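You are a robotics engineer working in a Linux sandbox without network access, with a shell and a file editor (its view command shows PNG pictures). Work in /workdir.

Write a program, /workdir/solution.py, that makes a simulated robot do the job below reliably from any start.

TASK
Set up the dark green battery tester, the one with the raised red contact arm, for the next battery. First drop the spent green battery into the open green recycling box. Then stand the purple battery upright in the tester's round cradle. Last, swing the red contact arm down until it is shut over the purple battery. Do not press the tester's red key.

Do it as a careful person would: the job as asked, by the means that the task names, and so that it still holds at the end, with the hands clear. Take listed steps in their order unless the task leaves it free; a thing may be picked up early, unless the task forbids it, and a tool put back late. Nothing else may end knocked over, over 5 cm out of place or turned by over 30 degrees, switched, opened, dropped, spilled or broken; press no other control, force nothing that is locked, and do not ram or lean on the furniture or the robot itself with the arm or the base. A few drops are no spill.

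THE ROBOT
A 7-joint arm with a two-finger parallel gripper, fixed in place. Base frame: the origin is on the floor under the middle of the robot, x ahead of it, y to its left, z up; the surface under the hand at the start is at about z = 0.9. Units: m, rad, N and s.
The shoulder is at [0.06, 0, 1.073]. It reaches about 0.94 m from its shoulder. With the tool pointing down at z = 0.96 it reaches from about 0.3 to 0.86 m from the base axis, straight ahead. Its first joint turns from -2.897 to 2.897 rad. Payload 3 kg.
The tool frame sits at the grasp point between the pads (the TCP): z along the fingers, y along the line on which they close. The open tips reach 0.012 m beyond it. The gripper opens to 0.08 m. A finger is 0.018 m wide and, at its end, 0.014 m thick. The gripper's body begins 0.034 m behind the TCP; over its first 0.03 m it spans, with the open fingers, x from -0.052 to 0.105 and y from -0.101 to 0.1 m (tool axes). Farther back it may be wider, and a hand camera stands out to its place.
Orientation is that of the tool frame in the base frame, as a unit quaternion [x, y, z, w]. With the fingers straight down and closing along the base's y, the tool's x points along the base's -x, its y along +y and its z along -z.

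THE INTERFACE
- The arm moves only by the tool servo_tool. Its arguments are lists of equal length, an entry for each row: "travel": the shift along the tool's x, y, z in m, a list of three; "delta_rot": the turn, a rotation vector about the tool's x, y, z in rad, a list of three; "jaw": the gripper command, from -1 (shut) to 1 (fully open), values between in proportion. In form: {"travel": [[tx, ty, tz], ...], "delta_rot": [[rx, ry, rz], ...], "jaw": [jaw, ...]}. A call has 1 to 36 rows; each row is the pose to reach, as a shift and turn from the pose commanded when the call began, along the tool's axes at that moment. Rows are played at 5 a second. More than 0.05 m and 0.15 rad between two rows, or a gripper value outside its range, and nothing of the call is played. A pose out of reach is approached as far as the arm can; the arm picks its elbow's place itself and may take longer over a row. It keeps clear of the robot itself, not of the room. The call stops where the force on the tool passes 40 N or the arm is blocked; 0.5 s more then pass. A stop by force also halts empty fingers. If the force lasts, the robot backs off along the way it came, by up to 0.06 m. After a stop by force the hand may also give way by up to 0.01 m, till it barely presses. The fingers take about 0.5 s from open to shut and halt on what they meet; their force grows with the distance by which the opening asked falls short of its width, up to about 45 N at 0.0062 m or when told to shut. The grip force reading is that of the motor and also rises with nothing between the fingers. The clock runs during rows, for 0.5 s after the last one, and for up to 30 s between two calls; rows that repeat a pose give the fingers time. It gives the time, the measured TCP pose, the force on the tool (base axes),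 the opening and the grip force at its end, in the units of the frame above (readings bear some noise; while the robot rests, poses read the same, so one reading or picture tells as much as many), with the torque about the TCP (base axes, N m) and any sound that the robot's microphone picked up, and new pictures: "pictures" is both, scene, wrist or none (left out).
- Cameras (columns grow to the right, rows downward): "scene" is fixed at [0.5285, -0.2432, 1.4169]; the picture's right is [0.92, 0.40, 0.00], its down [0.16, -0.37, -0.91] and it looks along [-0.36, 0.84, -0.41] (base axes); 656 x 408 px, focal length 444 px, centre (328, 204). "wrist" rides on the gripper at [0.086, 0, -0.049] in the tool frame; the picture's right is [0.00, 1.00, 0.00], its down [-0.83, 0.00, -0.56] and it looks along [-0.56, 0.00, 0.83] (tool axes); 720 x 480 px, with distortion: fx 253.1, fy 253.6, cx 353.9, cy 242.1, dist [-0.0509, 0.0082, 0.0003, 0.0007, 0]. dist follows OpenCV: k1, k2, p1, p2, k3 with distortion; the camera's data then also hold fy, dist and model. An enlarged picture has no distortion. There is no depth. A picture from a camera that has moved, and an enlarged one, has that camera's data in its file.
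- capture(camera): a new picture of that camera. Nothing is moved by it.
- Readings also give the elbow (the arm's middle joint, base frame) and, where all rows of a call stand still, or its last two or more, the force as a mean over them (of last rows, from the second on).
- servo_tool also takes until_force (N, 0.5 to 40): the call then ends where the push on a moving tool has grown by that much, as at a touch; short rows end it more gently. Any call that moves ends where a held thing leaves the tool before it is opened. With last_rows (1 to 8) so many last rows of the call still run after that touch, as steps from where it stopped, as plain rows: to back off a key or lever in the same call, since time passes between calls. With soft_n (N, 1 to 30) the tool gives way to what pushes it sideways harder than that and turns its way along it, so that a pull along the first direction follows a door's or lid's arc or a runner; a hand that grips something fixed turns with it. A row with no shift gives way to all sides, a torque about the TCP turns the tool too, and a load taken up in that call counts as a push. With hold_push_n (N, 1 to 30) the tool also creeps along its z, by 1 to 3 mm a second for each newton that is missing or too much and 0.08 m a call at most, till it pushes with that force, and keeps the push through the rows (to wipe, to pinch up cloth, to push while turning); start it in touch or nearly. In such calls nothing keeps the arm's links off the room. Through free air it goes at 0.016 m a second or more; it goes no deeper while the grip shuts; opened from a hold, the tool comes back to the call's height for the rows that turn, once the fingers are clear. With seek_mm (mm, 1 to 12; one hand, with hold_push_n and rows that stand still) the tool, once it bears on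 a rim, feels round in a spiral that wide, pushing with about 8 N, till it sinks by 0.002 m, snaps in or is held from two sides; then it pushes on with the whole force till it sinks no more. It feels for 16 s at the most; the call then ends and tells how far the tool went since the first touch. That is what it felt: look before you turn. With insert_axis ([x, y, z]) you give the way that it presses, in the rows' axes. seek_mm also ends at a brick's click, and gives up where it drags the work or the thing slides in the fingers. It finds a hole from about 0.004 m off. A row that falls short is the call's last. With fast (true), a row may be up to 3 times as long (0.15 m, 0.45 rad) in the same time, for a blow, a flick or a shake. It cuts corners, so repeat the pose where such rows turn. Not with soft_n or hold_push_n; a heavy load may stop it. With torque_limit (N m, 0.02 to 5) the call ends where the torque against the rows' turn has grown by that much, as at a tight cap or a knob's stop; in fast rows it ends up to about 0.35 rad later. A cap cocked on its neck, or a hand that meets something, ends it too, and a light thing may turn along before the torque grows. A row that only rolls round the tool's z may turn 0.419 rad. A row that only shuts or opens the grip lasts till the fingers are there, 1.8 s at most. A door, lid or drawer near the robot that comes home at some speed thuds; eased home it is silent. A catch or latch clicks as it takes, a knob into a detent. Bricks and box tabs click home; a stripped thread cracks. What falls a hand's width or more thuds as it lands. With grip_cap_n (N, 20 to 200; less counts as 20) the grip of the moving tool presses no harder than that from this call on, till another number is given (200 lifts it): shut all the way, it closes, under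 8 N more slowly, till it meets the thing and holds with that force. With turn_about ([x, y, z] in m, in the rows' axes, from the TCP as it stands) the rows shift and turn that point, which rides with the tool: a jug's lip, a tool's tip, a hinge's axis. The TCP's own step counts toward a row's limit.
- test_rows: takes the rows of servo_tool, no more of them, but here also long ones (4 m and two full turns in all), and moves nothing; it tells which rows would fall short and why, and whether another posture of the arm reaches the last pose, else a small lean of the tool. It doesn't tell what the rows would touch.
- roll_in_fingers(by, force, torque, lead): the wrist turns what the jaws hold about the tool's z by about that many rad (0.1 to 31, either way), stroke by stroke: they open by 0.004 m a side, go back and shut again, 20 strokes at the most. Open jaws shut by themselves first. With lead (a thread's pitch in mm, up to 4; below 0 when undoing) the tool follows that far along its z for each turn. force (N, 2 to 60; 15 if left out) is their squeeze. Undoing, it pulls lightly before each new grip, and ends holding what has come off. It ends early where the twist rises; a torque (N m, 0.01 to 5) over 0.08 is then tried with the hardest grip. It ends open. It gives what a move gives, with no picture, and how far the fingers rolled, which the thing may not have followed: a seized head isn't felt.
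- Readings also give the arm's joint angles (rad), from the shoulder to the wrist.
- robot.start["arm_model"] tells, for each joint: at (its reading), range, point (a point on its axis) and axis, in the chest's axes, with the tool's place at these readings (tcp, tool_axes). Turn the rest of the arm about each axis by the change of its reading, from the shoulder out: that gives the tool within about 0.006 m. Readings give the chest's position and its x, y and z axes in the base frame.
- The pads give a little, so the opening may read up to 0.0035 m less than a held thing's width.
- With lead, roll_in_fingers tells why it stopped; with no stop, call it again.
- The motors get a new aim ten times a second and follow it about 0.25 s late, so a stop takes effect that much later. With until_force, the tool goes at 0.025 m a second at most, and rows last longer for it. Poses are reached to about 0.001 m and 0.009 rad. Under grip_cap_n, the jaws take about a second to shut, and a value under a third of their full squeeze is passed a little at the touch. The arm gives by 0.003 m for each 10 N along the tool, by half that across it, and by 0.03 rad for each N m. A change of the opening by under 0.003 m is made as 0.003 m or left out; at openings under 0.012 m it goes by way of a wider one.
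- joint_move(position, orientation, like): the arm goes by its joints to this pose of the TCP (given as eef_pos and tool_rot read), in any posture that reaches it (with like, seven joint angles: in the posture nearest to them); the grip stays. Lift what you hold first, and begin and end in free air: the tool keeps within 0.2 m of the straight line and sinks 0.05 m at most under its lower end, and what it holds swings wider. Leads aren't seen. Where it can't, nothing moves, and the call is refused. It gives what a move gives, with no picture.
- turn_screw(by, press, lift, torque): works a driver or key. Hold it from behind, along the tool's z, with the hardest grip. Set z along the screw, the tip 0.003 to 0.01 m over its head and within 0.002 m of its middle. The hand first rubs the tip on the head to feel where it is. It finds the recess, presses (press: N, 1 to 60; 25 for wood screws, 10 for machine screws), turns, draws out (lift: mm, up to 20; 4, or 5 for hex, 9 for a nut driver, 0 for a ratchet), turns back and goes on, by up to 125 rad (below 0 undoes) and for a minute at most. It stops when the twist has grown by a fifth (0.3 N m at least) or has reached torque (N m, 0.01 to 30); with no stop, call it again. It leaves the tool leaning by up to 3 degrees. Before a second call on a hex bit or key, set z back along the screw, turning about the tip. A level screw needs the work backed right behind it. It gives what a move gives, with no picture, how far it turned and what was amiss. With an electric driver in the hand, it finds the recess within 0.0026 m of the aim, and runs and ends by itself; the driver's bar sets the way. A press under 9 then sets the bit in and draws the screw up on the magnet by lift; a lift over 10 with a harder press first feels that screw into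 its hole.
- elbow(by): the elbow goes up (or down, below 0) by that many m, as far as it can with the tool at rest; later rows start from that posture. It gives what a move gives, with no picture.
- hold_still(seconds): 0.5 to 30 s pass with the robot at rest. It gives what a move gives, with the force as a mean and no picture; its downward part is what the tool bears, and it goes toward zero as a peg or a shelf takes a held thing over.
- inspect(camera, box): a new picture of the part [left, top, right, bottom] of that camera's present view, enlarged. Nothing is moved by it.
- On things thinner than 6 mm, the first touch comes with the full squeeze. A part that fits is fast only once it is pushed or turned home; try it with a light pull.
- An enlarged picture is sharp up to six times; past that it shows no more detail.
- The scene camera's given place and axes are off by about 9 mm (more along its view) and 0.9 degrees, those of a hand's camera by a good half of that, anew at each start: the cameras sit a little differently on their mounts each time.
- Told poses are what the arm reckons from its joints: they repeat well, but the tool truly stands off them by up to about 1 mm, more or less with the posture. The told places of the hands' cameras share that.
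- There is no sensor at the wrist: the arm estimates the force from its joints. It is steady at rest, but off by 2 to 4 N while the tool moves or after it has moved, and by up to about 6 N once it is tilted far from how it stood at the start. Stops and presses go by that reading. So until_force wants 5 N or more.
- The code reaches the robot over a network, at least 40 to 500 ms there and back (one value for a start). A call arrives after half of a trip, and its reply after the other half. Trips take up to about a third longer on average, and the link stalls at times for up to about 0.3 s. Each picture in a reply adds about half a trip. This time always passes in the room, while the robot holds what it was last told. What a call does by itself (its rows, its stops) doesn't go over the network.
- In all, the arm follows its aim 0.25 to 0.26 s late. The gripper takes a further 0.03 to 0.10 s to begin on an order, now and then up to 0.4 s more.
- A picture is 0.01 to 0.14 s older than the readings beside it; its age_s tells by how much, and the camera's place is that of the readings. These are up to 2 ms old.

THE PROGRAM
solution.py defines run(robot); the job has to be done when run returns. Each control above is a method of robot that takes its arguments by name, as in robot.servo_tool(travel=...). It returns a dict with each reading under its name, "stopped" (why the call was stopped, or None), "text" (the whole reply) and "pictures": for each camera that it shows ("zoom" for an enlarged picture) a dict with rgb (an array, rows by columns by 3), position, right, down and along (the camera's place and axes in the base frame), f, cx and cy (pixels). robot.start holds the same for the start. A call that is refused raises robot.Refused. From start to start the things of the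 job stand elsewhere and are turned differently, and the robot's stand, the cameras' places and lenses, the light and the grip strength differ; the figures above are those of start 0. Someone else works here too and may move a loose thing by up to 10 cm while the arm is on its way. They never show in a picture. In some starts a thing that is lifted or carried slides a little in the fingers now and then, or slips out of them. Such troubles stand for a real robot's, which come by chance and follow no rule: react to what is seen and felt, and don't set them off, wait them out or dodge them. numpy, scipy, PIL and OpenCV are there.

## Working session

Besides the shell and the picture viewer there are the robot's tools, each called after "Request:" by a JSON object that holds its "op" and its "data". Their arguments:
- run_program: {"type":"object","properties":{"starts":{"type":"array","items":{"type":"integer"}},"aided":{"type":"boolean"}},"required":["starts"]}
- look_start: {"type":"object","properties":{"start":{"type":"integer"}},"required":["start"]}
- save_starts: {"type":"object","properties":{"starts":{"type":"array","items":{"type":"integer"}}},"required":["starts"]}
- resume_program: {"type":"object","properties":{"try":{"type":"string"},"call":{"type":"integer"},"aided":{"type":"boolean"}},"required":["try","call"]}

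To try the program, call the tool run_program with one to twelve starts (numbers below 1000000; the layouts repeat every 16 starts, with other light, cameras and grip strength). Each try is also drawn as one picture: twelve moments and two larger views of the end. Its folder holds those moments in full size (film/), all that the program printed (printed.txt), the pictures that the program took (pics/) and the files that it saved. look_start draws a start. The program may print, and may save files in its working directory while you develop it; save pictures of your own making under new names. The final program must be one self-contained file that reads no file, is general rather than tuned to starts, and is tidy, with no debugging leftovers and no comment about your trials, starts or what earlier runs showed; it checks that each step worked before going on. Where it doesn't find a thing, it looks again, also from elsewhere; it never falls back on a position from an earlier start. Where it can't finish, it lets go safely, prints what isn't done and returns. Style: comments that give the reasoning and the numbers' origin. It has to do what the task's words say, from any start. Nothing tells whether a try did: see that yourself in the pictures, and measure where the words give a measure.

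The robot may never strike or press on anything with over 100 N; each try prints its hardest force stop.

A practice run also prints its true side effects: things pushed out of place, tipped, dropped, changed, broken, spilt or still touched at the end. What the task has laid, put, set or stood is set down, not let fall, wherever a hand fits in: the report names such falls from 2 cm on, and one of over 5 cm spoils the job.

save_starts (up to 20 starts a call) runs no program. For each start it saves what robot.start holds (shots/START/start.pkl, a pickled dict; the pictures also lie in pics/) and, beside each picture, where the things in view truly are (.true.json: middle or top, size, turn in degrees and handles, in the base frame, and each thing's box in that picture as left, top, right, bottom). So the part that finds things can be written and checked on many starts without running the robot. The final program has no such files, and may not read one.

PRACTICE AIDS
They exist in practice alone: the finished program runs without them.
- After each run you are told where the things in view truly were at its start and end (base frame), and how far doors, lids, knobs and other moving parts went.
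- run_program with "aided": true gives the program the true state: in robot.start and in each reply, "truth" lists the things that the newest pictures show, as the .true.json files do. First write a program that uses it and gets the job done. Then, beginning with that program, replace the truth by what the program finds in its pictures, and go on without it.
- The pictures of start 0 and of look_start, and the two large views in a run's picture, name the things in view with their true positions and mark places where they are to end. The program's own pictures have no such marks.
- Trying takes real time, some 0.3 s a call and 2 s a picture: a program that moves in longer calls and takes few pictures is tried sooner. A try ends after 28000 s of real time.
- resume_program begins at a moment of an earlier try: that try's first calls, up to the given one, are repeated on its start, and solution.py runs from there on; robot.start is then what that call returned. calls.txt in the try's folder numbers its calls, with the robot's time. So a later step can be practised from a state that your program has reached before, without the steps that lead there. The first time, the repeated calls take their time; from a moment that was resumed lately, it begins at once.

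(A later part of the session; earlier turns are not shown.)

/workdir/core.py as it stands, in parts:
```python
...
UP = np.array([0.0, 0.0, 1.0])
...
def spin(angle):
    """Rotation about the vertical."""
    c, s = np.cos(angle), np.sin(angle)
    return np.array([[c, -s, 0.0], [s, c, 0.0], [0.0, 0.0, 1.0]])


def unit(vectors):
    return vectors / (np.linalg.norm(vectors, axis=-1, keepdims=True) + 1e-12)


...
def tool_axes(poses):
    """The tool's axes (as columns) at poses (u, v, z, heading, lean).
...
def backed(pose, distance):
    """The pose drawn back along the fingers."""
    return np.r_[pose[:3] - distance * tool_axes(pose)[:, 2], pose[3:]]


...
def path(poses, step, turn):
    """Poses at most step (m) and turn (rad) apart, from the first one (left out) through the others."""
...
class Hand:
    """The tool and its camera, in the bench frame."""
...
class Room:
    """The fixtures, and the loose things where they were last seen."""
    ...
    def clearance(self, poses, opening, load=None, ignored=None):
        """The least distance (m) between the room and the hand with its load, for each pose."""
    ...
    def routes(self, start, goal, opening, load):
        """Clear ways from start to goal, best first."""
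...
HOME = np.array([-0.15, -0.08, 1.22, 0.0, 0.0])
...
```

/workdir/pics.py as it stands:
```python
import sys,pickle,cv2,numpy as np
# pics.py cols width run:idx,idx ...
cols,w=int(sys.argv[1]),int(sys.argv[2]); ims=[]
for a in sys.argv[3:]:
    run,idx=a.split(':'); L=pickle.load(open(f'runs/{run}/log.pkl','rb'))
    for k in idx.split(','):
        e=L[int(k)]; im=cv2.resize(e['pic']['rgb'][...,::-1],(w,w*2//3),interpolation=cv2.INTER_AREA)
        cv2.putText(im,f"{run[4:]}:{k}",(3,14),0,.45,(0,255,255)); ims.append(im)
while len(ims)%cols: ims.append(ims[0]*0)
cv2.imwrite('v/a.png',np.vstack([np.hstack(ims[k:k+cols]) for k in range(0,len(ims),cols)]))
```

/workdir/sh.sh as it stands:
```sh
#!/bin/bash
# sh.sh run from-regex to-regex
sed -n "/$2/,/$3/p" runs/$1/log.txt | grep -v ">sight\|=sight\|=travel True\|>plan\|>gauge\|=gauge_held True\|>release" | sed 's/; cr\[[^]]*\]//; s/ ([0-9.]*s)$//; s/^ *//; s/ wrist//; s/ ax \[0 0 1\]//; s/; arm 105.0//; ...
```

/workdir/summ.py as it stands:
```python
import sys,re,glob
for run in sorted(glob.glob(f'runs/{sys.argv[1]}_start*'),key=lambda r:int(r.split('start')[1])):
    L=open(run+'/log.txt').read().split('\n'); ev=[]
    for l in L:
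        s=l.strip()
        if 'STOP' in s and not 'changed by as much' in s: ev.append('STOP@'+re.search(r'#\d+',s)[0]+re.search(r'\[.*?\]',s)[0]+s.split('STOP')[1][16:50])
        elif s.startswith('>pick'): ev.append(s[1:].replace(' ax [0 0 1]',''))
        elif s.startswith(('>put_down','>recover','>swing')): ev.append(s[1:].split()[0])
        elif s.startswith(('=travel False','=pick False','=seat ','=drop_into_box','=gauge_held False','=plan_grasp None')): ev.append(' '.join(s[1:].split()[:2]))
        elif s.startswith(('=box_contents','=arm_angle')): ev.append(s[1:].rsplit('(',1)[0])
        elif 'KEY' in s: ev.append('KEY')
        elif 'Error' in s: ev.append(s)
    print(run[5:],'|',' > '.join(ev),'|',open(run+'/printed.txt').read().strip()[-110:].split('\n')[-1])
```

View /workdir/start0/pics/000_scene.png

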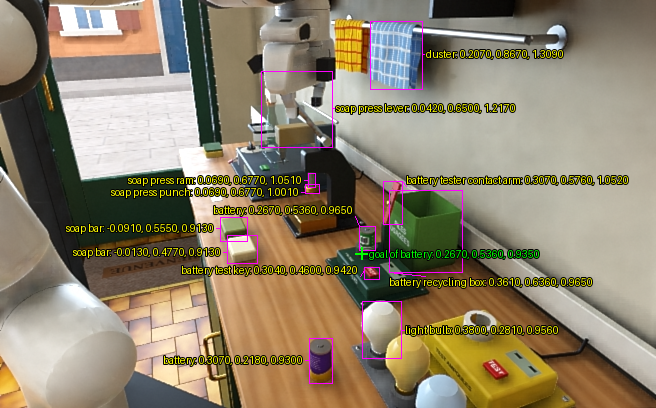

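View /workdir/start0/pics/000_wrist.png

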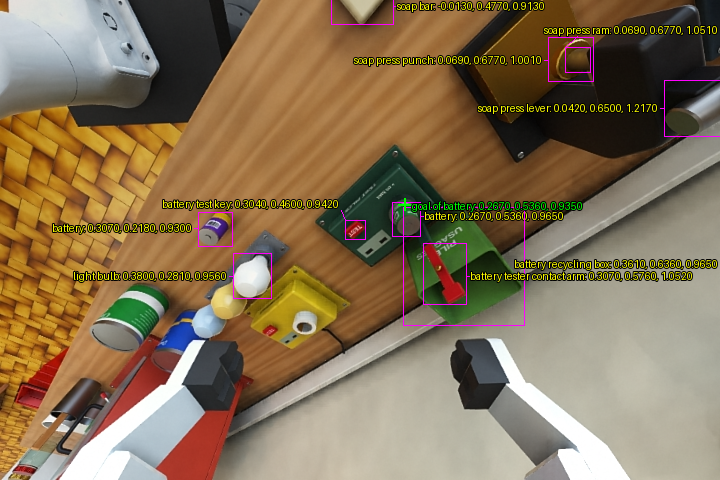

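```bash
cd /workdir && python3 summ.py 010; cat tab.py; python3 tab.py 2>/dev/null | head -40
```

```text
010_start0 | pick green B([0 0 0.965]) > drop_into_box True > box_contents 0.0011  > pick purple B([-0.1969 -0.2517 0.93]) > STOP@#64[-0.0212 -0.0008 1.02 0.0023 0.3517]7: the held thing left the tool; t > travel False > seat False > recover > pick purple B([-0.1186 0.0008 0.9165] ax [-0.998 -0.06 0]) > seat False > recover > put_down > pick purple B([-0.1645 -0.0624 0.9165] ax [-0.347 0.938 0]) > seat False > recover > put_down > pick purple B([-0.158 -0.0588 0.9165] ax [-0.337 0.942 0]) > STOP@#126[-0.0462 -0.0024 1.02 -0.0016 0.8238]6: the held thing left the tool; t > travel False > seat False > recover > pick purple B([-0.1421 0.0121 0.9165] ax [-0.974 0.227 0]) > seat False > recover > put_down > pick purple B([-0.1582 -0.0593 0.9165] ax [-0.337 0.942 0]) > seat False > recover > put_down | re is no room to set the battery down. Not done: stand the purple battery in the cradle; shut the contact arm.
010_start1 | pick green B([0 0 0.965]) > drop_into_box True > box_contents 0.001  > pick purple B([-0.1834 -0.1276 0.93]) > seat True > swing > arm_angle (0.0087, 0.6639)  | Done.
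010_start2 | pick green B([0 0 0.965]) > drop_into_box True > box_contents 0.001  > pick purple B([-0.241 -0.2339 0.93]) > seat True > swing > arm_angle (0.0087, 0.6351)  | Done.
010_start3 | pick green B([0 0 0.965]) > drop_into_box True > box_contents 0.0006  > pick purple B([-0.3052 -0.0353 0.93]) > pick False > recover > pick purple B([-0.2262 -0.0174 0.93]) > seat True > swing > arm_angle (0.0262, 0.5652)  > swing > arm_angle (0.0698, 0.5814)  > swing > arm_angle (0.0262, 0.5844)  | Stopped: the contact arm is not seen shut over the purple battery. Not done: shut the contact arm.
010_start4 | pick green B([0 0 0.965]) > drop_into_box True > box_contents 0.0009  > pick purple B([-0.2615 -0.2985 0.93]) > STOP@#80[-0.1221 -0.0189 1.019 0.0657 0.4975]17: the held thing left the tool;  > travel False > seat False > recover > pick purple B([-0.1973 -0.091 0.9165] ax [0.89 0.456 0]) > seat False > recover > put_down > STOP@#106[-0.1742 -0.0744 0.9693 -0.2183 -0.0044]9: the held thing left the tool; t > travel False > pick purple B([-0.1757 -0.0914 0.9165] ax [-1 0 0]) > seat False > recover > put_down > pick purple B([-0.1555 -0.0588 0.9165] ax [-0.347 0.938 0]) > seat False > recover > put_down > pick purple B([-0.161 -0.0603 0.9165] ax [-0.365 0.931 0]) > seat False > recover > put_down > pick purple B([-0.1707 -0.0641 0.9165] ax [-0.333 0.943 0]) > seat False > recover > put_down > STOP@#227[-0.1416 -0.051 0.9765 -0.0036 0.8121]8: the held thing left the tool; t > travel False > pick purple B([-0.1649 -0.0386 0.9165] ax [-1 -0.03 0]) > pick False > recover > travel False > travel False > travel False > travel False > travel False > travel False > travel False |  the purple battery is not to be seen. Not done: stand the purple battery in the cradle; shut the contact arm.
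010_start6 | pick green B([0 0 0.965]) > drop_into_box True > box_contents 0.0011  > pick purple B([-0.1337 -0.1921 0.93]) > seat True > swing > arm_angle (0.0262, 0.6057)  > swing > arm_angle (0.0262, 0.6083)  > swing > arm_angle (0.0262, 0.6042)  | Stopped: the contact arm is not seen shut over the purple battery. Not done: shut the contact arm.
import pickle,json,numpy as np,cv2,sys
for s in range(16):
    d=pickle.load(open(f'shots/{s}/start.pkl','rb'))
    print('== ',s,d['eef_pos'],d['tool_rot'],d['joint angles'],'chest',d['chest position'],'scene',d['pictures']['scene']['position'],d['pictures']['scene']['along'],d['pictures']['scene']['f'])
    seen=set()
    for c in ['scene','wrist']:
        for t in json.load(open(f'shots/{s}/pics/000_{c}.true.json'))['things']:
            key=(t['name'],str(t.get('centre')))
            if key in seen: continue
            seen.add(key)
            if 'batter' in t['name']:
                print('   ',c,{k:v for k,v in t.items() if k not in('box','moves','tilt')})
            else: print('      other',t['name'],t.get('centre'),t.get('size'))
==  0 [0.171, 0.4542, 1.2609] [0.0, 1.0, 0.0, 0.0] [1.292, -0.278, 0.033, 1.885, 0.009, 1.534, 1.323] chest [-0.0, -0.0002, 1.073] scene [ 0.5285 -0.2432  1.4169] [-0.3639  0.837  -0.4087] 444.4
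    scene {'name': 'battery', 'centre': [0.267, 0.536, 0.965], 'size': [0.033, 0.033, 0.06], 'yaw': -135.0, 'foot_top_z': [0.935, 0.995]}
    scene {'name': 'battery recycling box', 'centre': [0.361, 0.636, 0.965], 'size': [0.13, 0.11, 0.13], 'yaw': -47.0, 'foot_top_z': [0.9, 1.03]}
    scene {'name': 'battery', 'centre': [0.307, 0.218, 0.93], 'size': [0.033, 0.033, 0.06], 'yaw': 119.0, 'foot_top_z': [0.9, 0.96]}
    scene {'name': 'battery cradle', 'top': [0.267, 0.536, 0.935], 'size': [0.037, 0.037], 'yaw': -45.0}
    scene {'name': 'battery tester contact arm', 'centre': [0.307, 0.576, 1.052], 'handles': [[0.313, 0.581, 1.081]], 'axis': [-0.71, 0.71, 0.0], 'pivot': [0.298, 0.566, 1.004], 'now': 105.0, 'shut_open': [0.0, 105.0]}
      other soap press lever [0.042, 0.65, 1.217] None
      other soap press ram [0.069, 0.677, 1.051] None
    scene {'name': 'battery test key', 'centre': [0.304, 0.46, 0.942], 'handles': [[0.304, 0.46, 0.946]], 'axis': [0.0, 0.0, -1.0], 'now': -0.0, 'shut_open': [0.0, 0.003]}
      other soap press punch [0.069, 0.677, 1.001] None
      other soap bar [-0.013, 0.477, 0.913] [0.08, 0.055, 0.026]
      other light bulb [0.38, 0.281, 0.956] [0.06, 0.06, 0.106]
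      other duster [0.207, 0.867, 1.309] None
      other soap bar [-0.091, 0.555, 0.913] [0.08, 0.055, 0.026]
==  1 [0.3057, 0.3965, 1.2801] [0.0, 1.0, 0.0, 0.0] [0.965, -0.269, 0.044, 1.827, 0.012, 1.585, 1.005] chest [-0.0, -0.0001, 1.073] scene [-0.3761  0.5122  1.3708] [ 0.94   -0.1399 -0.3113] 526.4
    scene {'name': 'battery', 'centre': [0.267, 0.536, 0.965], 'size': [0.033, 0.033, 0.06], 'yaw': -135.0, 'foot_top_z': [0.935, 0.995]}
    scene {'name': 'battery recycling box', 'centre': [0.486, 0.536, 0.965], 'size': [0.13, 0.11, 0.13], 'yaw': -45.0, 'foot_top_z': [0.9, 1.03]}
    scene {'name': 'battery', 'centre': [0.228, 0.312, 0.93], 'size': [0.033, 0.033, 0.06], 'yaw': -177.0, 'foot_top_z': [0.9, 0.96]}
    scene {'name': 'battery cradle', 'top': [0.267, 0.536, 0.935], 'size': [0.037, 0.037], 'yaw': -45.0}
    scene {'name': 'battery tester contact arm', 'centre': [0.307, 0.576, 1.052], 'handles': [[0.313, 0.581, 1.081]], 'axis': [-0.71, 0.71, 0.0], 'pivot': [0.298, 0.566, 1.004], 'now': 105.0, 'shut_open': [0.0, 105.0]}
      other light bulb [0.38, 0.281, 0.956] [0.06, 0.06, 0.106]
    scene {'name': 'battery test key', 'centre': [0.304, 0.46, 0.942], 'handles': [[0.304, 0.46, 0.946]], 'axis': [0.0, 0.0, -1.0], 'now': -0.0, 'shut_open': [0.0, 0.003]}
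      other soap press lever [0.042, 0.65, 1.217] None
      other light bulb [0.437, 0.225, 0.956] [0.06, 0.06, 0.106]
      other bulb test key [0.55, 0.274, 0.957] None
      other light bulb [0.494, 0.168, 0.956] [0.06, 0.06, 0.106]
      other soap press ram [0.069, 0.677, 1.051] None
==  2 [0.1037, 0.453, 1.2436] [0.0, 1.0, -0.001, 0.0] [1.239, -0.33, 0.194, 1.972, 0.063, 1.496, 1.419] chest [0.0, -0.0001, 1.073] scene [ 0.4936 -0.2841  1.3933] [-0.2737  0.884  -0.3791] 455.4
    scene {'name': 'battery', 'centre': [0.267, 0.536, 0.965], 'size': [0.033, 0.033, 0.06], 'yaw': -135.0, 'foot_top_z': [0.935, 0.995]}
    scene {'name': 'battery recycling box', 'centre': [0.46, 0.563, 0.965], 'size': [0.13, 0.11, 0.13], 'yaw': -45.0, 'foot_top_z': [0.9, 1.03]}
    scene {'name': 'battery', 'centre': [0.264, 0.198, 0.93], 'size': [0.033, 0.033, 0.06], 'yaw': -60.0, 'foot_top_z': [0.9, 0.96]}
    scene {'name': 'battery cradle', 'top': [0.267, 0.536, 0.935], 'size': [0.037, 0.037], 'yaw': -45.0}
    scene {'name': 'battery tester contact arm', 'centre': [0.307, 0.576, 1.052], 'handles': [[0.313, 0.581, 1.081]], 'axis': [-0.71, 0.71, 0.0], 'pivot': [0.298, 0.566, 1.004], 'now': 105.0, 'shut_open': [0.0, 105.0]}
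      other soap press lever [0.042, 0.65, 1.217] None
      other soap press ram [0.069, 0.677, 1.051] None
      other soap press punch [0.069, 0.677, 1.001] None
      other soap bar [0.018, 0.446, 0.913] [0.08, 0.055, 0.026]
    scene {'name': 'battery test key', 'centre': [0.304, 0.46, 0.942], 'handles': [[0.304, 0.46, 0.946]], 'axis': [0.0, 0.0, -1.0], 'now': -0.0, 'shut_open': [0.0, 0.003]}
      other soap bar [-0.06, 0.524, 0.913] [0.08, 0.055, 0.026]
      other light bulb [0.38, 0.281, 0.956] [0.06, 0.06, 0.106]
```

```bash
cd /workdir && ./sh.sh 010_start0 '>discard_green' '>load_purple' 230; ls runs/010_start0 runs/010_start0/film; cat runs/010_start0/printed.txt
```

```text
>discard_green
>find green
#16 PIC 5 ery[-0.0003 -0.0004 0.965] t0; box[0.1369 0.0039 0.965] t0; ery[-0.1969 -0.2535 0.93] t0
=seated_score 0.68
=find B([0 0 0.965])
>pick green B([0 0 0.965])
#17 r1 t 15.4 [-0.0265 0.0004 1.023 0.0006 0.4977] F [1.7 0.7 -0.8] w 0.062 g 0.1  
=plan_grasp [0 0 0.975 0 0.5]
>travel [-0.0264 0 1.023 0 0.5]
#20 r1 t 16.5 [-0.0257 0 1.024 -0.0011 0.4979] F [1.8 0.6 -0.8] w 0.062 g 0.1  
#21 PIC 6 ery[-0.0003 -0.0004 0.965] t0; box[0.1369 0.0039 0.965] t0; ery[-0.1969 -0.2535 0.93] t0
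=seated_score 0.6876
#22 r6 t 19.6 [0.0003 -0.0001 0.9752 -0.0016 0.4972] F [0.6 -0.1 0.2] w 0.062 g 0  
#23 r1 t 20.6 [-0.0001 -0.0004 0.9751 -0.0004 0.506] F [0.8 -0.4 0.6] w 0.033 g 44.7  
#24 r5 t 22.2 [-0.0001 -0.0007 1.02 -0.0004 0.506] F [1.1 0.8 -2] w 0.033 g 45.3  
=pick True
>drop_into_box
>travel [0.1435 0.0033 1.107 -0.5236 0.5]
#27 r14 t 26.4 [0.1444 0.0037 1.107 -0.5258 0.5006] F [1.6 1.9 -1.5] w 0.033 g 45.2  
#28 PIC 7 ery[0.1439 0.0039 1.097] t0; box[0.1369 0.0039 0.965] t0; ery[-0.1969 -0.2535 0.93] t0
=spot_box ([0.126 0.0055 1.74], 0.7991)
>travel [0.1261 0.0055 1.107 -0.5236 0.5]
#31 r1 t 27.9 [0.1266 0.0059 1.106 -0.5257 0.4987] F [1.3 0.8 -1.2] w 0.033 g 45.3  
#32 PIC 8 ery[0.1263 0.006 1.097] t0; box[0.1369 0.0039 0.965] t0; ery[-0.1969 -0.2535 0.93] t0
=spot_box ([0.1399 0.002 1.534], 0.8416)
>travel [0.14 0.0019 1.107 -0.7854 0.5]
#35 r3 t 29.9 [0.1396 0.0023 1.107 -0.781 0.4972] F [0.9 -0.2 -0.9] w 0.033 g 45.1  
#36 PIC 9 ery[0.1397 0.0025 1.097] t0; box[0.1369 0.0039 0.965] t0; ery[-0.1969 -0.2535 0.93] t0
=spot_box ([0.1401 0.0025 1.548], 0.839)
#37 r1 t 31.3 [0.1403 0.0021 1.097 -0.7878 0.4972] F [1 -0 -0.3] w 0.033 g 45.2  
#38 r1 t 32.3 [0.1403 0.0021 1.097 -0.7873 0.4972] F [1.1 -0.2 0.9] w 0.062 g 0.1  heard: thud
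#39 r1 t 33.1 [0.14 0.0012 1.107 -0.7878 0.4972] F [0.8 -0.2 0.1] w 0.062 g 0.1  
=drop_into_box True
>box_has_battery
>travel [0.1114 0.1097 1.07 1.833 0]
#42 r35 t 41.9 [0.1115 0.1097 1.07 1.83 -0.0039] F [0.6 -0.7 -0.3] w 0.062 g 0  
#43 PIC 10 ery[0.1531 0.0499 0.934] t0; box[0.1546 0.0654 0.965] t0; ery[-0.1969 -0.2535 0.93] t0
=spot_box ([0.1518 0.0648 1.512], 0.8542)
=box_contents 0.0011
=box_has_battery True
>load_purple
runs/010_start0:
calls.txt
film
film.png
log.pkl
log.txt
pics
printed.txt
solution.py

runs/010_start0/film:
00_0s.png
01_12s.png
02_32s.png
03_53s.png
04_69s.png
05_83s.png
06_101s.png
07_116s.png
08_137s.png
09_155s.png
10_185s.png
11_198s.png
Stopped: there is no room to set the battery down. Not done: stand the purple battery in the cradle; shut the contact arm.
```

```bash
cd /workdir && cat > lay.py <<'E'
import pickle,json,numpy as np
from core import spin
for s in range(56):
    seen={}
    for c in ['scene','wrist']:
        for t in json.load(open(f'shots/{s}/pics/000_{c}.true.json'))['things']:
            seen[(t['name'],str(t.get('centre')))]=t
    T=list(seen.values())
    cr=[t for t in T if t['name']=='battery cradle']
    if not cr: print(s,'no cradle'); continue
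    cr=cr[0]; h=np.radians(cr['yaw']+90); o=np.r_[cr['top'][:2],0]
    tb=lambda p:np.round(spin(-h)@(np.array(p)-o),3)
    box=[(tb(t['centre'])[:2],t['yaw']-cr['yaw']) for t in T if t['name']=='battery recycling box']
    pur=[tb(t['centre'])[:2] for t in T if t['name']=='battery' and t['centre'][2]<.94]
    d=pickle.load(open(f'shots/{s}/start.pkl','rb'))
    print(s,'base',tb([0,0,0])[:2],'box',box,'pur',pur,'hand',tb(d['eef_pos']))
E
python3 lay.py
```

```text
0 base [-0.568 -0.19 ] box [(array([0.137, 0.004]), -2.0)] pur [array([-0.197, -0.253])] hand [-0.126  0.01   1.261]
1 base [-0.568 -0.19 ] box [(array([ 0.155, -0.155]), 0.0)] pur [array([-0.186, -0.131])] hand [-0.071 -0.126  1.28 ]
2 base [-0.568 -0.19 ] box [(array([ 0.156, -0.117]), 0.0)] pur [array([-0.241, -0.237])] hand [-0.174  0.057  1.244]
3 base [-0.618 -0.19 ] box [(array([ 0.155, -0.115]), 0.0)] pur [array([-0.305, -0.033])] hand [-0.151 -0.321  1.253]
4 base [-0.568 -0.19 ] box [(array([ 0.155, -0.163]), 0.0)] pur [array([-0.262, -0.313])] hand [-0.056 -0.09   1.296]
5 base [-0.618 -0.14 ] box [(array([ 0.146, -0.111]), 160.0)] pur [array([-0.245, -0.32 ])] hand [-0.226  0.028  1.336]
6 base [-0.568 -0.19 ] box [(array([ 0.146, -0.098]), -84.0)] pur [array([-0.134, -0.196])] hand [-0.17  -0.223  1.326]
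7 base [-0.568 -0.19 ] box [(array([ 0.141, -0.168]), 150.0)] pur [array([-0.212, -0.141])] hand [-0.237  0.135  1.28 ]
8 base [-0.568 -0.19 ] box [(array([0.148, 0.024]), 187.0)] pur [array([-0.18 , -0.185])] hand [-0.105 -0.222  1.336]
9 base [-0.569 -0.14 ] box [(array([ 0.147, -0.133]), -101.0)] pur [array([-0.295, -0.377])] hand [-0.118 -0.241  1.276]
10 base [-0.618  0.16 ] box [(array([0.152, 0.003]), -2.0)] pur [array([-0.292, -0.258])] hand [-0.226 -0.025  1.254]
11 base [-0.569 -0.14 ] box [(array([ 0.156, -0.106]), 8.0)] pur [array([-0.142, -0.118])] hand [-0.08   0.035  1.347]
12 base [-0.618 -0.19 ] box [(array([ 0.144, -0.164]), 80.0)] pur [array([-0.105, -0.081])] hand [-0.329  0.132  1.253]
13 base [-0.568 -0.19 ] box [(array([ 0.146, -0.157]), 79.0)] pur [array([-0.26 , -0.063])] hand [-0.22   0.148  1.248]
14 base [-0.568 -0.24 ] box [(array([ 0.142, -0.078]), -11.0)] pur [array([-0.144, -0.06 ])] hand [-0.111 -0.138  1.35 ]
15 base [-0.568 -0.19 ] box [(array([ 0.155, -0.081]), 0.0)] pur [array([-0.189, -0.289])] hand [-0.125 -0.128  1.314]
16 base [-0.568 -0.19 ] box [(array([0.137, 0.004]), -2.0)] pur [array([-0.197, -0.253])] hand [-0.053 -0.006  1.308]
17 base [-0.568 -0.19 ] box [(array([ 0.155, -0.155]), 0.0)] pur [array([-0.186, -0.131])] hand [-0.39   0.095  1.249]
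18 base [-0.568 -0.19 ] box [(array([ 0.156, -0.117]), 0.0)] pur [array([-0.241, -0.237])] hand [-0.209  0.119  1.277]
19 base [-0.618 -0.19 ] box [(array([ 0.155, -0.115]), 0.0)] pur [array([-0.305, -0.033])] hand [-0.122 -0.313  1.27 ]
20 base [-0.568 -0.19 ] box [(array([ 0.155, -0.163]), 0.0)] pur [array([-0.262, -0.313])] hand [-0.226  0.198  1.313]
21 base [-0.618 -0.14 ] box [(array([ 0.146, -0.111]), 160.0)] pur [array([-0.245, -0.32 ])] hand [-0.109 -0.052  1.304]
22 base [-0.568 -0.19 ] box [(array([ 0.146, -0.098]), -84.0)] pur [array([-0.134, -0.196])] hand [-0.132 -0.388  1.298]
23 base [-0.568 -0.19 ] box [(array([ 0.141, -0.168]), 150.0)] pur [array([-0.212, -0.141])] hand [-0.183  0.136  1.35 ]
24 base [-0.568 -0.19 ] box [(array([0.148, 0.024]), 187.0)] pur [array([-0.18 , -0.185])] hand [-0.214  0.057  1.308]
25 base [-0.569 -0.14 ] box [(array([ 0.147, -0.133]), -101.0)] pur [array([-0.295, -0.377])] hand [-0.094  0.122  1.262]
26 base [-0.618  0.16 ] box [(array([0.152, 0.003]), -2.0)] pur [array([-0.292, -0.258])] hand [-0.33  -0.192  1.32 ]
27 base [-0.569 -0.14 ] box [(array([ 0.156, -0.106]), 8.0)] pur [array([-0.142, -0.118])] hand [-0.213 -0.002  1.348]
28 base [-0.618 -0.19 ] box [(array([ 0.144, -0.165]), 80.0)] pur [array([-0.105, -0.081])] hand [-0.151 -0.047  1.3  ]
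29 base [-0.568 -0.19 ] box [(array([ 0.146, -0.157]), 79.0)] pur [array([-0.26 , -0.063])] hand [-0.151  0.071  1.252]
30 base [-0.568 -0.24 ] box [(array([ 0.142, -0.078]), -11.0)] pur [array([-0.144, -0.06 ])] hand [-0.116 -0.15   1.326]
31 base [-0.568 -0.19 ] box [(array([ 0.155, -0.081]), 0.0)] pur [array([-0.189, -0.289])] hand [-0.169  0.019  1.33 ]
32 base [-0.568 -0.19 ] box [(array([0.137, 0.004]), -1.0)] pur [array([-0.197, -0.253])] hand [-0.151 -0.271  1.316]
33 base [-0.568 -0.19 ] box [(array([ 0.155, -0.155]), 0.0)] pur [array([-0.186, -0.131])] hand [-0.323  0.229  1.221]
34 base [-0.568 -0.19 ] box [(array([ 0.156, -0.117]), 0.0)] pur [array([-0.241, -0.237])] hand [-0.327  0.096  1.242]
35 base [-0.618 -0.19 ] box [(array([ 0.155, -0.115]), 0.0)] pur [array([-0.305, -0.033])] hand [-0.122 -0.123  1.316]
36 base [-0.568 -0.19 ] box [(array([ 0.155, -0.163]), 0.0)] pur [array([-0.262, -0.313])] hand [-0.105 -0.265  1.286]
37 base [-0.618 -0.14 ] box [(array([ 0.146, -0.111]), 160.0)] pur [array([-0.245, -0.32 ])] hand [-0.318  0.083  1.323]
38 base [-0.568 -0.19 ] box [(array([ 0.146, -0.098]), -84.0)] pur [array([-0.134, -0.196])] hand [-0.093 -0.073  1.309]
39 base [-0.568 -0.19 ] box [(array([ 0.141, -0.168]), 150.0)] pur [array([-0.212, -0.141])] hand [-0.231  0.067  1.298]
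40 base [-0.568 -0.19 ] box [(array([0.148, 0.024]), 187.0)] pur [array([-0.18 , -0.185])] hand [-0.152 -0.097  1.342]
41 base [-0.569 -0.14 ] box [(array([ 0.147, -0.133]), -101.0)] pur [array([-0.295, -0.377])] hand [-0.031 -0.048  1.295]
42 base [-0.618  0.16 ] box [(array([0.152, 0.003]), -2.0)] pur [array([-0.292, -0.258])] hand [-0.072  0.282  1.221]
43 base [-0.569 -0.14 ] box [(array([ 0.156, -0.106]), 8.0)] pur [array([-0.142, -0.118])] hand [-0.057 -0.181  1.246]
44 base [-0.618 -0.19 ] box [(array([ 0.144, -0.165]), 80.0)] pur [array([-0.105, -0.081])] hand [-0.302  0.155  1.301]
45 base [-0.568 -0.19 ] box [(array([ 0.146, -0.157]), 79.0)] pur [array([-0.26 , -0.063])] hand [-0.021 -0.182  1.266]
46 base [-0.568 -0.24 ] box [(array([ 0.142, -0.078]), -11.0)] pur [array([-0.144, -0.06 ])] hand [-0.058 -0.326  1.317]
47 base [-0.568 -0.19 ] box [(array([ 0.155, -0.081]), 0.0)] pur [array([-0.189, -0.289])] hand [-0.116 -0.292  1.281]
48 base [-0.568 -0.19 ] box [(array([0.137, 0.004]), -2.0)] pur [array([-0.197, -0.253])] hand [-0.087 -0.232  1.288]
49 base [-0.568 -0.19 ] box [(array([ 0.155, -0.155]), 0.0)] pur [array([-0.186, -0.131])] hand [-0.02  -0.174  1.301]
50 base [-0.568 -0.19 ] box [(array([ 0.156, -0.117]), 0.0)] pur [array([-0.241, -0.237])] hand [-0.193 -0.22   1.291]
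51 base [-0.618 -0.19 ] box [(array([ 0.155, -0.115]), 0.0)] pur [array([-0.305, -0.033])] hand [-0.441  0.097  1.253]
52 base [-0.568 -0.19 ] box [(array([ 0.155, -0.163]), 0.0)] pur [array([-0.262, -0.313])] hand [-0.145 -0.074  1.32 ]
53 base [-0.618 -0.14 ] box [(array([ 0.146, -0.111]), 160.0)] pur [array([-0.245, -0.32 ])] hand [-0.209 -0.194  1.347]
54 base [-0.568 -0.19 ] box [(array([ 0.146, -0.098]), -84.0)] pur [array([-0.134, -0.196])] hand [-0.184 -0.071  1.26 ]
55 base [-0.568 -0.19 ] box [(array([ 0.141, -0.168]), 150.0)] pur [array([-0.212, -0.141])] hand [-0.175  0.036  1.258]
```

```bash
cd /workdir && python3 -c "
import pickle
d=pickle.load(open('shots/0/start.pkl','rb'))
import pprint; pprint.pprint(d['arm_model'],width=160)
print(d.keys())
"; for s in 1 2 3 6; do grep -A2 ">box_has" runs/010_start$s/log.txt | cut -c1-150; grep "plan_grasp" runs/010_start$s/log.txt | grep = | tail -1; done; ./sh.sh 010_start4 '#22[0-9]' '#245' 210 | head -40
```

```text
{'at': [1.29172, -0.27838, 0.03264, 1.88565, 0.0089, 1.5338, 1.32279],
 'axis': [[0.0, 0.0, 1.0],
          [-0.9613, 0.2755, 0.0],
          [-0.0757, -0.2641, 0.9615],
          [-0.9694, 0.2451, -0.009],
          [0.2453, 0.9688, -0.0366],
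          [-0.9694, 0.2455, -0.0001],
          [0.0002, 0.0004, -1.0]],
 'point': [[0.06, 0.0, 0.0],
           [0.06, 0.0, 0.0],
           [0.0361, -0.0835, 0.3038],
           [0.0553, -0.0065, 0.3265],
           [0.1496, 0.3686, 0.3949],
           [0.1496, 0.3686, 0.3949],
           [0.1712, 0.454, 0.2879]],
 'range': [[-2.86234, 2.86234], [-1.72788, 1.72788], [-2.86234, 2.86234], [0.10472, 3.03687], [-2.86234, 2.86234], [-0.57596, 3.12414], [-3.64774, 2.07694]],
 'slides': [False, False, False, False, False, False, False],
 'tcp': [0.1712, 0.454, 0.1879],
 'tool_axes': [[-1.0, 0.0, -0.0002], [0.0, 1.0, 0.0004], [0.0002, 0.0004, -1.0]]}
dict_keys(['stopped', 'text', 'clock', 'eef_pos', 'tool_rot', 'wrist_force', 'ft_torque', 'width', 'grip_force', 'joint angles', 'elbow', 'chest position', 'chest axes', 'pictures', 'arm_model'])
  >box_has_battery
    >travel [0.1125 -0.0476 1.09 1.833 0]
      #34 servo r30 t 47.9 [0.1127 -0.048 1.089 1.83 0.0019] F [-0.5 0.8 2.1] w 0.062 g 0.1  
    =plan_grasp [-0.187 -0.1311 0.94 -0.2618 0.5] (0.1s)
  >box_has_battery
    >travel [0.1123 -0.024 1.11 1.833 -0.2]
      #34 servo r27 t 51.8 [0.1121 -0.024 1.11 1.836 -0.2003] F [-0.2 0.6 1.1] w 0.0621 g 0  
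    =plan_grasp [-0.1672 -0.2071 0.94 -0.5236 0.5] (0.0s)
  >box_has_battery
    >travel [0.1207 -0.2251 1.07 -1.571 0]
      #34 servo r28 t 37.9 [0.1206 -0.2252 1.07 -1.573 -0.0003] F [-0.1 -2.1 1.8] w 0.062 g 0  
    =plan_grasp [-0.2262 -0.0174 0.94 1.047 0.5] (0.1s)
  >box_has_battery
    >travel [0.1287 -0.1983 1.07 -1.571 -0.2]
      #34 servo r29 t 40.8 [0.1286 -0.1983 1.071 -1.571 -0.2009] F [0.8 0.1 0.9] w 0.062 g 0  
    =plan_grasp [-0.1337 -0.1921 0.94 -0.7854 0.5] (0.0s)
#220 PIC 33 ery[0.1614 -0.1613 0.934] t0; box[0.1551 -0.1634 0.965] t0; ery[-0.0015 0.001 0.992] t3
=refine_purple (B([0.0001 0.0006 0.9914] ax [0.009 0.003 1]), 0.7882)
#221 r9 t 202.4 [-0.0035 0.0001 0.9944 0.0016 0.8054] F [-0.4 -2.8 0.3] w 0.0319 g 35.7 STOP stopped in row 4: the force on the tool changed by as much as was aske 
#222 PIC 34 ery[0.1614 -0.1613 0.934] t0; box[0.1551 -0.1634 0.965] t0; ery[-0.0008 0.0003 0.985] t3
=seated_score 0.3741
#223 r3 t 204.2 [-0.0039 0.0006 1.019 0.0013 0.8071] F [-0.9 -2.1 -1.9] w 0.0319 g 36.1  
=seat False
>recover
>put_down
>travel [-0.1643 -0.0598 0.9558 0 0.8056]
#225 test would fall short: row 4 (row 4: the arm would meet the robot's body; short by 0.051 m and 0.0 rad; another posture of the arm reaches the last pose)
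#227 r10 t 207.5 [-0.1416 -0.051 0.9765 -0.0036 0.8121] F [-0.8 -1.3 0.4] w 0 g 28.1 STOP stopped in row 8: the held thing left the tool; the commanded pose is  
=travel False
#228 r1 t 208.8 [-0.1415 -0.0505 0.9766 -0.0016 0.8101] F [-0.7 -1.3 0.7] w 0.0619 g 0.1  
#229 r3 t 210.2 [-0.1818 -0.0497 1.014 0.0002 0.814] F [1 -3.5 0.6] w 0.0619 g 0  
>find purple
#230 PIC 35 ery[0.1614 -0.1613 0.934] t0; box[0.1551 -0.1634 0.965] t0; ery[-0.1628 -0.0382 0.917] t90
=seated_score 0
=spot_battery (B([-0.1649 -0.0386 0.9165] ax [-1 -0.03 0]), 0.5657)
=find B([-0.1649 -0.0386 0.9165] ax [-1 -0.03 0])
>pick purple B([-0.1649 -0.0386 0.9165] ax [-1 -0.03 0])
#231 r1 t 211.6 [-0.1815 -0.0499 1.014 -0.0016 0.8101] F [0.8 -3.2 0.9] w 0.0619 g 0  
#232 test would fall short: row 3, 4, 5, 6, 7, 8 (row 3: joint 6, 7 at its end (1 is at the shoulder); short by 0.001 m and 0.122 rad; another posture of the ar
#233 test would fall short: row 2, 3 (row 2: joint 6 at its end (1 is at the shoulder); short by 0.022 m and 0.384 rad; another posture of the arm reaches the l
#234 test would fall short: row 3, 4, 5, 6, 7, 8 (row 3: joint 5, 6 at its end (1 is at the shoulder); short by 0.002 m and 0.244 rad; another posture of the ar
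#235 test would fall short: row 2 (row 2: joint 6 at its end (1 is at the shoulder); short by 0.008 m and 0.105 rad; another posture of the arm reaches the last
#236 test would fall short: row 2, 3, 4 (row 2: joint 6 at its end (1 is at the shoulder); short by 0.016 m and 0.332 rad; another posture of the arm reaches th
#237 test would fall short: row 3, 4, 5, 6, 7, 8 (row 3: joint 6, 7 at its end (1 is at the shoulder); short by 0.001 m and 0.122 rad; another posture of the ar
#238 test would fall short: row 2, 3 (row 2: joint 6 at its end (1 is at the shoulder); short by 0.021 m and 0.384 rad; another posture of the arm reaches the l
#239 test would fall short: row 2, 3 (row 2: joint 6 at its end (1 is at the shoulder); short by 0.025 m and 0.401 rad; another posture of the arm reaches the l
#240 test would fall short: row 2, 3, 4 (row 2: joint 6 at its end (1 is at the shoulder); short by 0.023 m and 0.471 rad; another posture of the arm reaches th
#241 test would fall short: row 3, 4, 5, 6, 7, 8 (row 3: joint 5, 6 at its end (1 is at the shoulder); short by 0.002 m and 0.244 rad; another posture of the ar
#242 test would fall short: row 3, 4, 5, 6, 7, 8 (row 3: joint 5, 6 at its end (1 is at the shoulder); short by 0.002 m and 0.244 rad; another posture of the ar
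#243 test would fall short: row 7, 8 (row 7: the arm would meet the robot's body; short by 0.003 m and 2.374 rad; another posture of the arm reaches the last po
#244 test would fall short: row 3, 4, 5, 6, 7, 8 (row 3: joint 6, 7 at its end (1 is at the shoulder); short by 0.002 m and 0.14 rad; another posture of the arm
#245 test would fall short: row 2 (row 2: joint 6 at its end (1 is at the shoulder); short by 0.007 m and 0.105 rad; another posture of the arm reaches the last
```

```bash
cd /workdir && for s in 1 2 3 6; do grep "PIC" runs/010_start$s/log.txt | tail -1 | cut -c1-60;  grep "seated_score" runs/010_start$s/log.txt | tail -3; done; python3 pics.py 2 560 010_start1:-1 010_start2:-1 010_start3:-1 010_start6:-1
```

```text
  #76 PIC 16 wrist ery[0.1562 -0.1475 0.934] t0; box[0.1548 
    =seated_score 0.8337 (0.0s)
      =seated_score 0.8764 (0.0s)
  =seated_score 0.4689 (0.0s)
  #98 PIC 16 wrist ery[0.1635 -0.1189 0.934] t0; box[0.1565 
    =seated_score 0.9208 (0.0s)
      =seated_score 0.9567 (0.0s)
  =seated_score 0.4747 (0.0s)
  #115 PIC 22 wrist ery[0.1519 -0.1081 0.934] t0; box[0.1555
  =seated_score 0.3627 (0.0s)
  =seated_score 0.3721 (0.0s)
  =seated_score 0.3602 (0.0s)
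  #96 PIC 17 wrist ery[0.1605 -0.0994 0.934] t0; box[0.1464 
  =seated_score 0.241 (0.0s)
  =seated_score 0.2412 (0.0s)
  =seated_score 0.2531 (0.0s)
```

View /workdir/v/a.png

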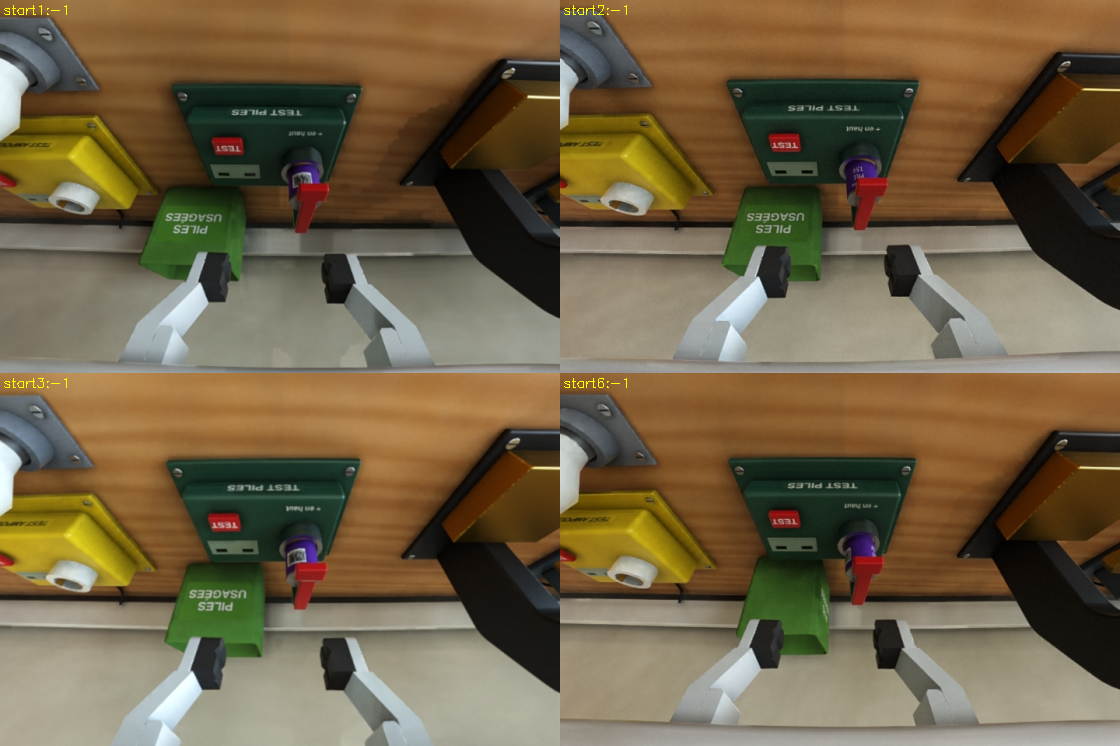

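```bash
cd /workdir && cat > t_bend.py <<'E'
from core import *
def bend(poses, shoulder):
    poses=np.atleast_2d(poses); along=tool_axes(poses)[:,:,2]
    end=poses[:,:3]-0.207*along
    centre=end.copy()
    for it in range(4):
        d=centre-shoulder; L=np.linalg.norm(d,axis=1); out=unit(d*[1,1,0])
        a,b=0.3266,0.3928
        rise=np.arcsin(d[:,2]/L)-np.arccos(np.clip((b*b+L*L-a*a)/(2*b*L),-1,1))+np.arctan2(.0825,.384)
        fore=out*np.cos(rise)[:,None]+UP*np.sin(rise)[:,None]
        side=unit(np.cross(fore,along)); side*=np.sign(np.sum(side*np.cross(UP,out),1))[:,None]
        centre=end-0.088*np.cross(along,side)
    return np.arctan2(np.sum(np.cross(fore,along)*side,1),np.sum(fore*along,1)), L
if __name__=='__main__':
    print(bend(np.array([0.171,0.4542,1.2609,0,0]),np.array([.06,0,1.073])))
    S=np.array([-.526,-.232,1.073])
    for name,p in [('cradle',[0,0,.975]),('stage',[-.115,0,.975]),('spot',[-.16,-.06,.94]),('l1',[-.186,-.131,.94]),('l0',[-.197,-.253,.94]),('l2',[-.241,-.237,.94]),('l4',[-.262,-.313,.94]),('l9',[-.295,-.327,.94])]:
        print(name,'r=%.2f'%np.linalg.norm(np.array(p[:2])-S[:2]),[ (l,np.round(bend(np.array([np.r_[p,0,l],backed(np.r_[p,0,l],.055)]),S)[0],2).tolist()) for l in (-1.07,0,.15,.35,.5,.8)])
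E
python3 t_bend.py; grep -h " q \[" runs/012_start0/log.txt runs/011_start3/log.txt | cut -c1-170 | head -20
```

```text
(array([1.95739853]), array([0.54773799]))
cradle r=0.57 [(-1.07, [2.66, 2.87]), (0, [1.29, 1.42]), (0.15, [1.09, 1.22]), (0.35, [0.83, 0.95]), (0.5, [0.64, 0.76]), (0.8, [0.36, 0.43])]
stage r=0.47 [(-1.07, [2.36, 2.5]), (0, [1.21, 1.36]), (0.15, [1.03, 1.19]), (0.35, [0.8, 0.97]), (0.5, [0.64, 0.81]), (0.8, [0.43, 0.56])]
spot r=0.40 [(-1.07, [2.22, 2.35]), (0, [1.09, 1.26]), (0.15, [0.9, 1.09]), (0.35, [0.66, 0.87]), (0.5, [0.48, 0.7]), (0.8, [0.28, 0.42])]
l1 r=0.35 [(-1.07, [2.2, 2.32]), (0, [1.09, 1.28]), (0.15, [0.91, 1.13]), (0.35, [0.64, 0.91]), (0.5, [0.42, 0.73]), (0.8, [0.55, 0.36])]
l0 r=0.33 [(-1.07, [2.19, 2.31]), (0, [1.11, 1.31]), (0.15, [0.92, 1.16]), (0.35, [0.64, 0.95]), (0.5, [0.39, 0.78]), (0.8, [-0.26, 0.49])]
l2 r=0.29 [(-1.07, [2.14, 2.25]), (0, [1.16, 1.38]), (0.15, [1.0, 1.27]), (0.35, [0.77, 1.15]), (0.5, [0.54, 1.13]), (0.8, [-0.32, 1.17])]
l4 r=0.28 [(-1.07, [2.11, 2.22]), (0, [1.18, 1.4]), (0.15, [1.04, 1.31]), (0.35, [0.83, 1.22]), (0.5, [0.64, 1.19]), (0.8, [0.38, 0.77])]
l9 r=0.25 [(-1.07, [2.07, 2.19]), (0, [1.24, 1.47]), (0.15, [1.14, 1.42]), (0.35, [1.01, 1.41]), (0.5, [0.86, 1.42]), (0.8, [0.53, 1.0])]
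#2 servo r1 t 32.5 [0.1402 0.0018 1.097 -0.7879 0.4972] F [1.1 -0.2 0.9] w 0.062 g 0.1 q [1.4 0.4 -0.2 1.6 -0.4 1.1 1.4]  heard: thud
#4 servo r1 t 33.8 [0.1402 0.0019 1.107 -0.7806 0.5055] F [1.7 0.6 0.6] w 0.062 g 0 q [1.4 0.4 -0.2 1.5 -0.4 1.1 1.4]  
#6 servo r3 t 35.2 [0.1073 0.0014 1.106 -0.4672 0.4446] F [1 0.8 -0.8] w 0.062 g 0 q [1.4 0.2 -0.2 1.8 -0.4 0.9 1.1]  
#8 servo r3 t 36.6 [0.0757 0.0017 1.105 -0.1518 0.3865] F [1.9 0.4 -1.7] w 0.062 g 0.1 q [1.3 0.1 -0.1 1.9 -0.3 0.8 0.7]  
#10 servo r5 t 38.4 [0.0209 0.0004 1.103 0.3714 0.2849] F [2.4 0.6 -0.8] w 0.062 g 0.1 q [1.3 -0 -0.1 2.1 -0 0.8 0]  
#12 servo r14 t 42.2 [-0.1296 0.0005 1.1 1.834 -0.0039] F [1.7 -1.1 -0.4] w 0.062 g 0 q [1.4 -0.3 -0.1 2.3 -0 1.1 -1.3]  
#14 servo r4 t 43.8 [-0.0086 0.055 1.1 1.83 -0.003] F [2 0.4 0.2] w 0.062 g 0 q [1.4 0.1 -0.1 1.8 0 1.2 -1.3]  
#16 servo r3 t 45.4 [0.0812 0.0953 1.1 1.83 0.0039] F [1.2 0.4 -0.1] w 0.062 g 0.2 q [1.4 0.4 -0.1 1.4 0.1 1.3 -1.4]  
#18 servo r1 t 46.4 [0.1108 0.1099 1.101 1.83 0.0039] F [1.3 -0 -0.3] w 0.062 g 0 q [1.4 0.6 -0.1 1.2 0.1 1.4 -1.4]  
#20 servo r1 t 47.4 [0.1115 0.1092 1.07 1.83 0.0025] F [0 1.6 0.1] w 0.062 g 0.1 q [1.4 0.6 -0.1 1.2 0.1 1.3 -1.4]  
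    #2 servo r8 t 2.4 [-0.1504 -0.0797 1.22 0.0044 -0.0018] F [-0.2 -2.3 0.1] w 0.08 g 0 q [0.8 -0.3 0.3 2 0.1 1.4 0.2]  
    #5 servo r7 t 4.9 [-0.0494 -0.0908 1.13 0.6995 -0.0013] F [0 -1.8 1.4] w 0.08 g 0 q [0.8 -0.1 0.2 2 0 1.2 -0.4]  
    #8 servo r13 t 8.7 [-0.0496 0.0001 1.13 -0.7017 0.0019] F [-0.2 -0.1 1.6] w 0.08 g 0.1 q [0.9 0 0.3 1.9 -0 1.2 1.1]  
    #11 servo r8 t 11.4 [-0.0701 -0.0299 1.081 0.003 0.3523] F [2.4 -1.8 0.2] w 0.08 g 0 q [0.9 -0.2 0.3 2.3 -0.1 0.6 0.5]  
    #14 servo r3 t 13.3 [-0.0265 -0.0002 1.022 -0.0016 0.5005] F [1.4 -1.5 2.2] w 0.08 g 0.1 q [0.8 0.1 0.4 2.3 -0.6 0.4 0.9]  
  #17 servo r5 t 15.3 [-0.1002 -0.02 1.12 -0.0004 0.0004] F [0.1 0.8 0.8] w 0.08 g 0 q [0.8 -0.1 0.4 2.1 0.1 1.2 0.4]  
#84 servo r1 t 24.6 [-0.0999 -0.0202 1.12 -0.0022 -0.0011] F [-0 1.1 0.8] w 0.062 g 0.1 q [0.8 -0.1 0.4 2.1 0 1.2 0.4]  
  #86 servo r7 t 26.9 [-0.2704 -0.12 0.9904 0.0012 -0.6007] F [0.5 0.1 0.4] w 0.062 g 0.1 q [0.8 -0.2 0.2 2.5 0.2 1.4 0.2]  
#87 servo r15 t 31 [-0.2701 -0.12 0.9153 0.0007 -0.5999] F [-0.4 0.5 2.9] w 0.062 g 0 q [0.8 -0 0.2 2.5 0.2 1.2 0.2] STOP stopped in row 15: the force on the tool changed
#89 servo r4 t 32.6 [-0.2706 -0.1208 1.041 0.0021 -0.5972] F [-1.6 -0.4 2] w 0.062 g 0.1 q [0.8 -0.3 0.2 2.4 0.2 1.6 0.2]  
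```

```bash
cd /workdir && python3 - <<'E'
import cv2,numpy as np
ims=[]
for s in (42,25,20):
    a=cv2.imread(f'shots/{s}/pics/000_scene.png'); b=cv2.imread(f'shots/{s}/pics/000_wrist.png')
    ims.append(np.hstack([cv2.resize(a,(600,373)),cv2.resize(b,(560,373))]))
cv2.imwrite('v/a.png',np.vstack(ims))
E
cat > t_start.py <<'E'
import pickle,json,numpy as np,types
from core import *
def true_frame(s):
    for c in ['wrist','scene']:
        for t in json.load(open(f'shots/{s}/pics/000_{c}.true.json'))['things']:
            if t['name']=='battery cradle': return np.r_[t['top'][:2],np.radians(t['yaw']+90)]
if __name__=='__main__':
  for s in range(56):
    d=pickle.load(open(f'shots/{s}/start.pkl','rb'))
    h=Hand(types.SimpleNamespace(start=d)); h.frame=true_frame(s); r=Room(h)
    c=r.clearance(h.pose,.08)[0]
    if c<.04:
        w=r.routes(h.pose,HOME,.08,None)
        print(s,np.round(h.pose,3),'clr %.3f'%c,len(w),[np.round(p,2).tolist() for p in w[0]] if w else None, np.round(r.clearance(path([h.pose,*w[0]],.02,.15),.08)[:10],3) if w else '')
E
python3 t_start.py
```

```text
4 [-0.056 -0.09   1.296 -0.787 -0.   ] clr 0.023 7 [[-0.15, -0.08, 1.22, 0.0, 0.0]] [0.043 0.065 0.079 0.093 0.106 0.12  0.134]
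7 [-0.237  0.135  1.28  -0.785 -0.   ] clr 0.019 7 [[-0.15, -0.08, 1.22, 0.0, 0.0]] [0.028 0.039 0.051 0.064 0.079 0.094 0.111 0.128 0.146 0.164]
11 [-0.08   0.035  1.347 -0.785 -0.   ] clr 0.024 7 [[-0.15, -0.08, 1.22, 0.0, 0.0]] [0.039 0.056 0.072 0.09  0.098 0.105 0.112 0.119 0.126 0.134]
13 [-0.22   0.148  1.248 -0.785 -0.   ] clr 0.007 25 [[-0.15, -0.08, 1.22, 0.0, 0.0]] [0.011 0.019 0.031 0.045 0.061 0.077 0.093 0.111 0.128 0.147]
16 [-0.053 -0.006  1.308 -0.785 -0.   ] clr 0.036 7 [[-0.15, -0.08, 1.22, 0.0, 0.0]] [0.048 0.06  0.072 0.084 0.097 0.109 0.121 0.134]
18 [-0.209  0.119  1.277 -0.785 -0.   ] clr 0.011 11 [[-0.15, -0.08, 1.22, 0.0, 0.0]] [0.024 0.039 0.055 0.072 0.089 0.106 0.124 0.143 0.163 0.182]
20 [-0.226  0.198  1.313 -0.785 -0.   ] clr 0.019 12 [[-0.23, 0.2, 1.37, -0.79, 0.0], [-0.15, -0.08, 1.37, 0.0, 0.0], [-0.15, -0.08, 1.22, 0.0, 0.0]] [0.025 0.036 0.05  0.051 0.057 0.065 0.076 0.088 0.096 0.104]
25 [-0.094  0.122  1.262 -0.783 -0.   ] clr 0.008 12 [[-0.15, -0.08, 1.22, 0.0, 0.0]] [0.033 0.052 0.058 0.069 0.084 0.102 0.113 0.118 0.123 0.129]
41 [-0.031 -0.048  1.295 -0.787 -0.   ] clr 0.012 8 [[-0.15, -0.08, 1.22, 0.0, 0.0]] [0.027 0.044 0.059 0.073 0.088 0.103 0.118 0.134]
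42 [-0.072  0.282  1.221 -1.571 -0.   ] clr -0.007 5 [[-0.07, 0.28, 1.37, -1.57, 0.0], [-0.22, -0.08, 1.37, -1.57, -0.0], [-0.15, -0.08, 1.37, 0.0, 0.0], [-0.15, -0.08, 1.22, 0.0, 0.0]] [-0.009 -0.007 -0.006  0.008  0.021  0.026  0.02   0.006  0.013  0.021]
45 [-0.021 -0.182  1.266 -0.785 -0.   ] clr 0.004 19 [[-0.15, -0.08, 1.22, 0.0, 0.0]] [0.018 0.033 0.047 0.061 0.076 0.09  0.105 0.119 0.134]
49 [-0.02  -0.174  1.301 -0.785  0.002] clr 0.003 20 [[-0.15, -0.08, 1.22, 0.0, 0.0]] [0.018 0.032 0.047 0.061 0.076 0.09  0.104 0.119 0.134]
```

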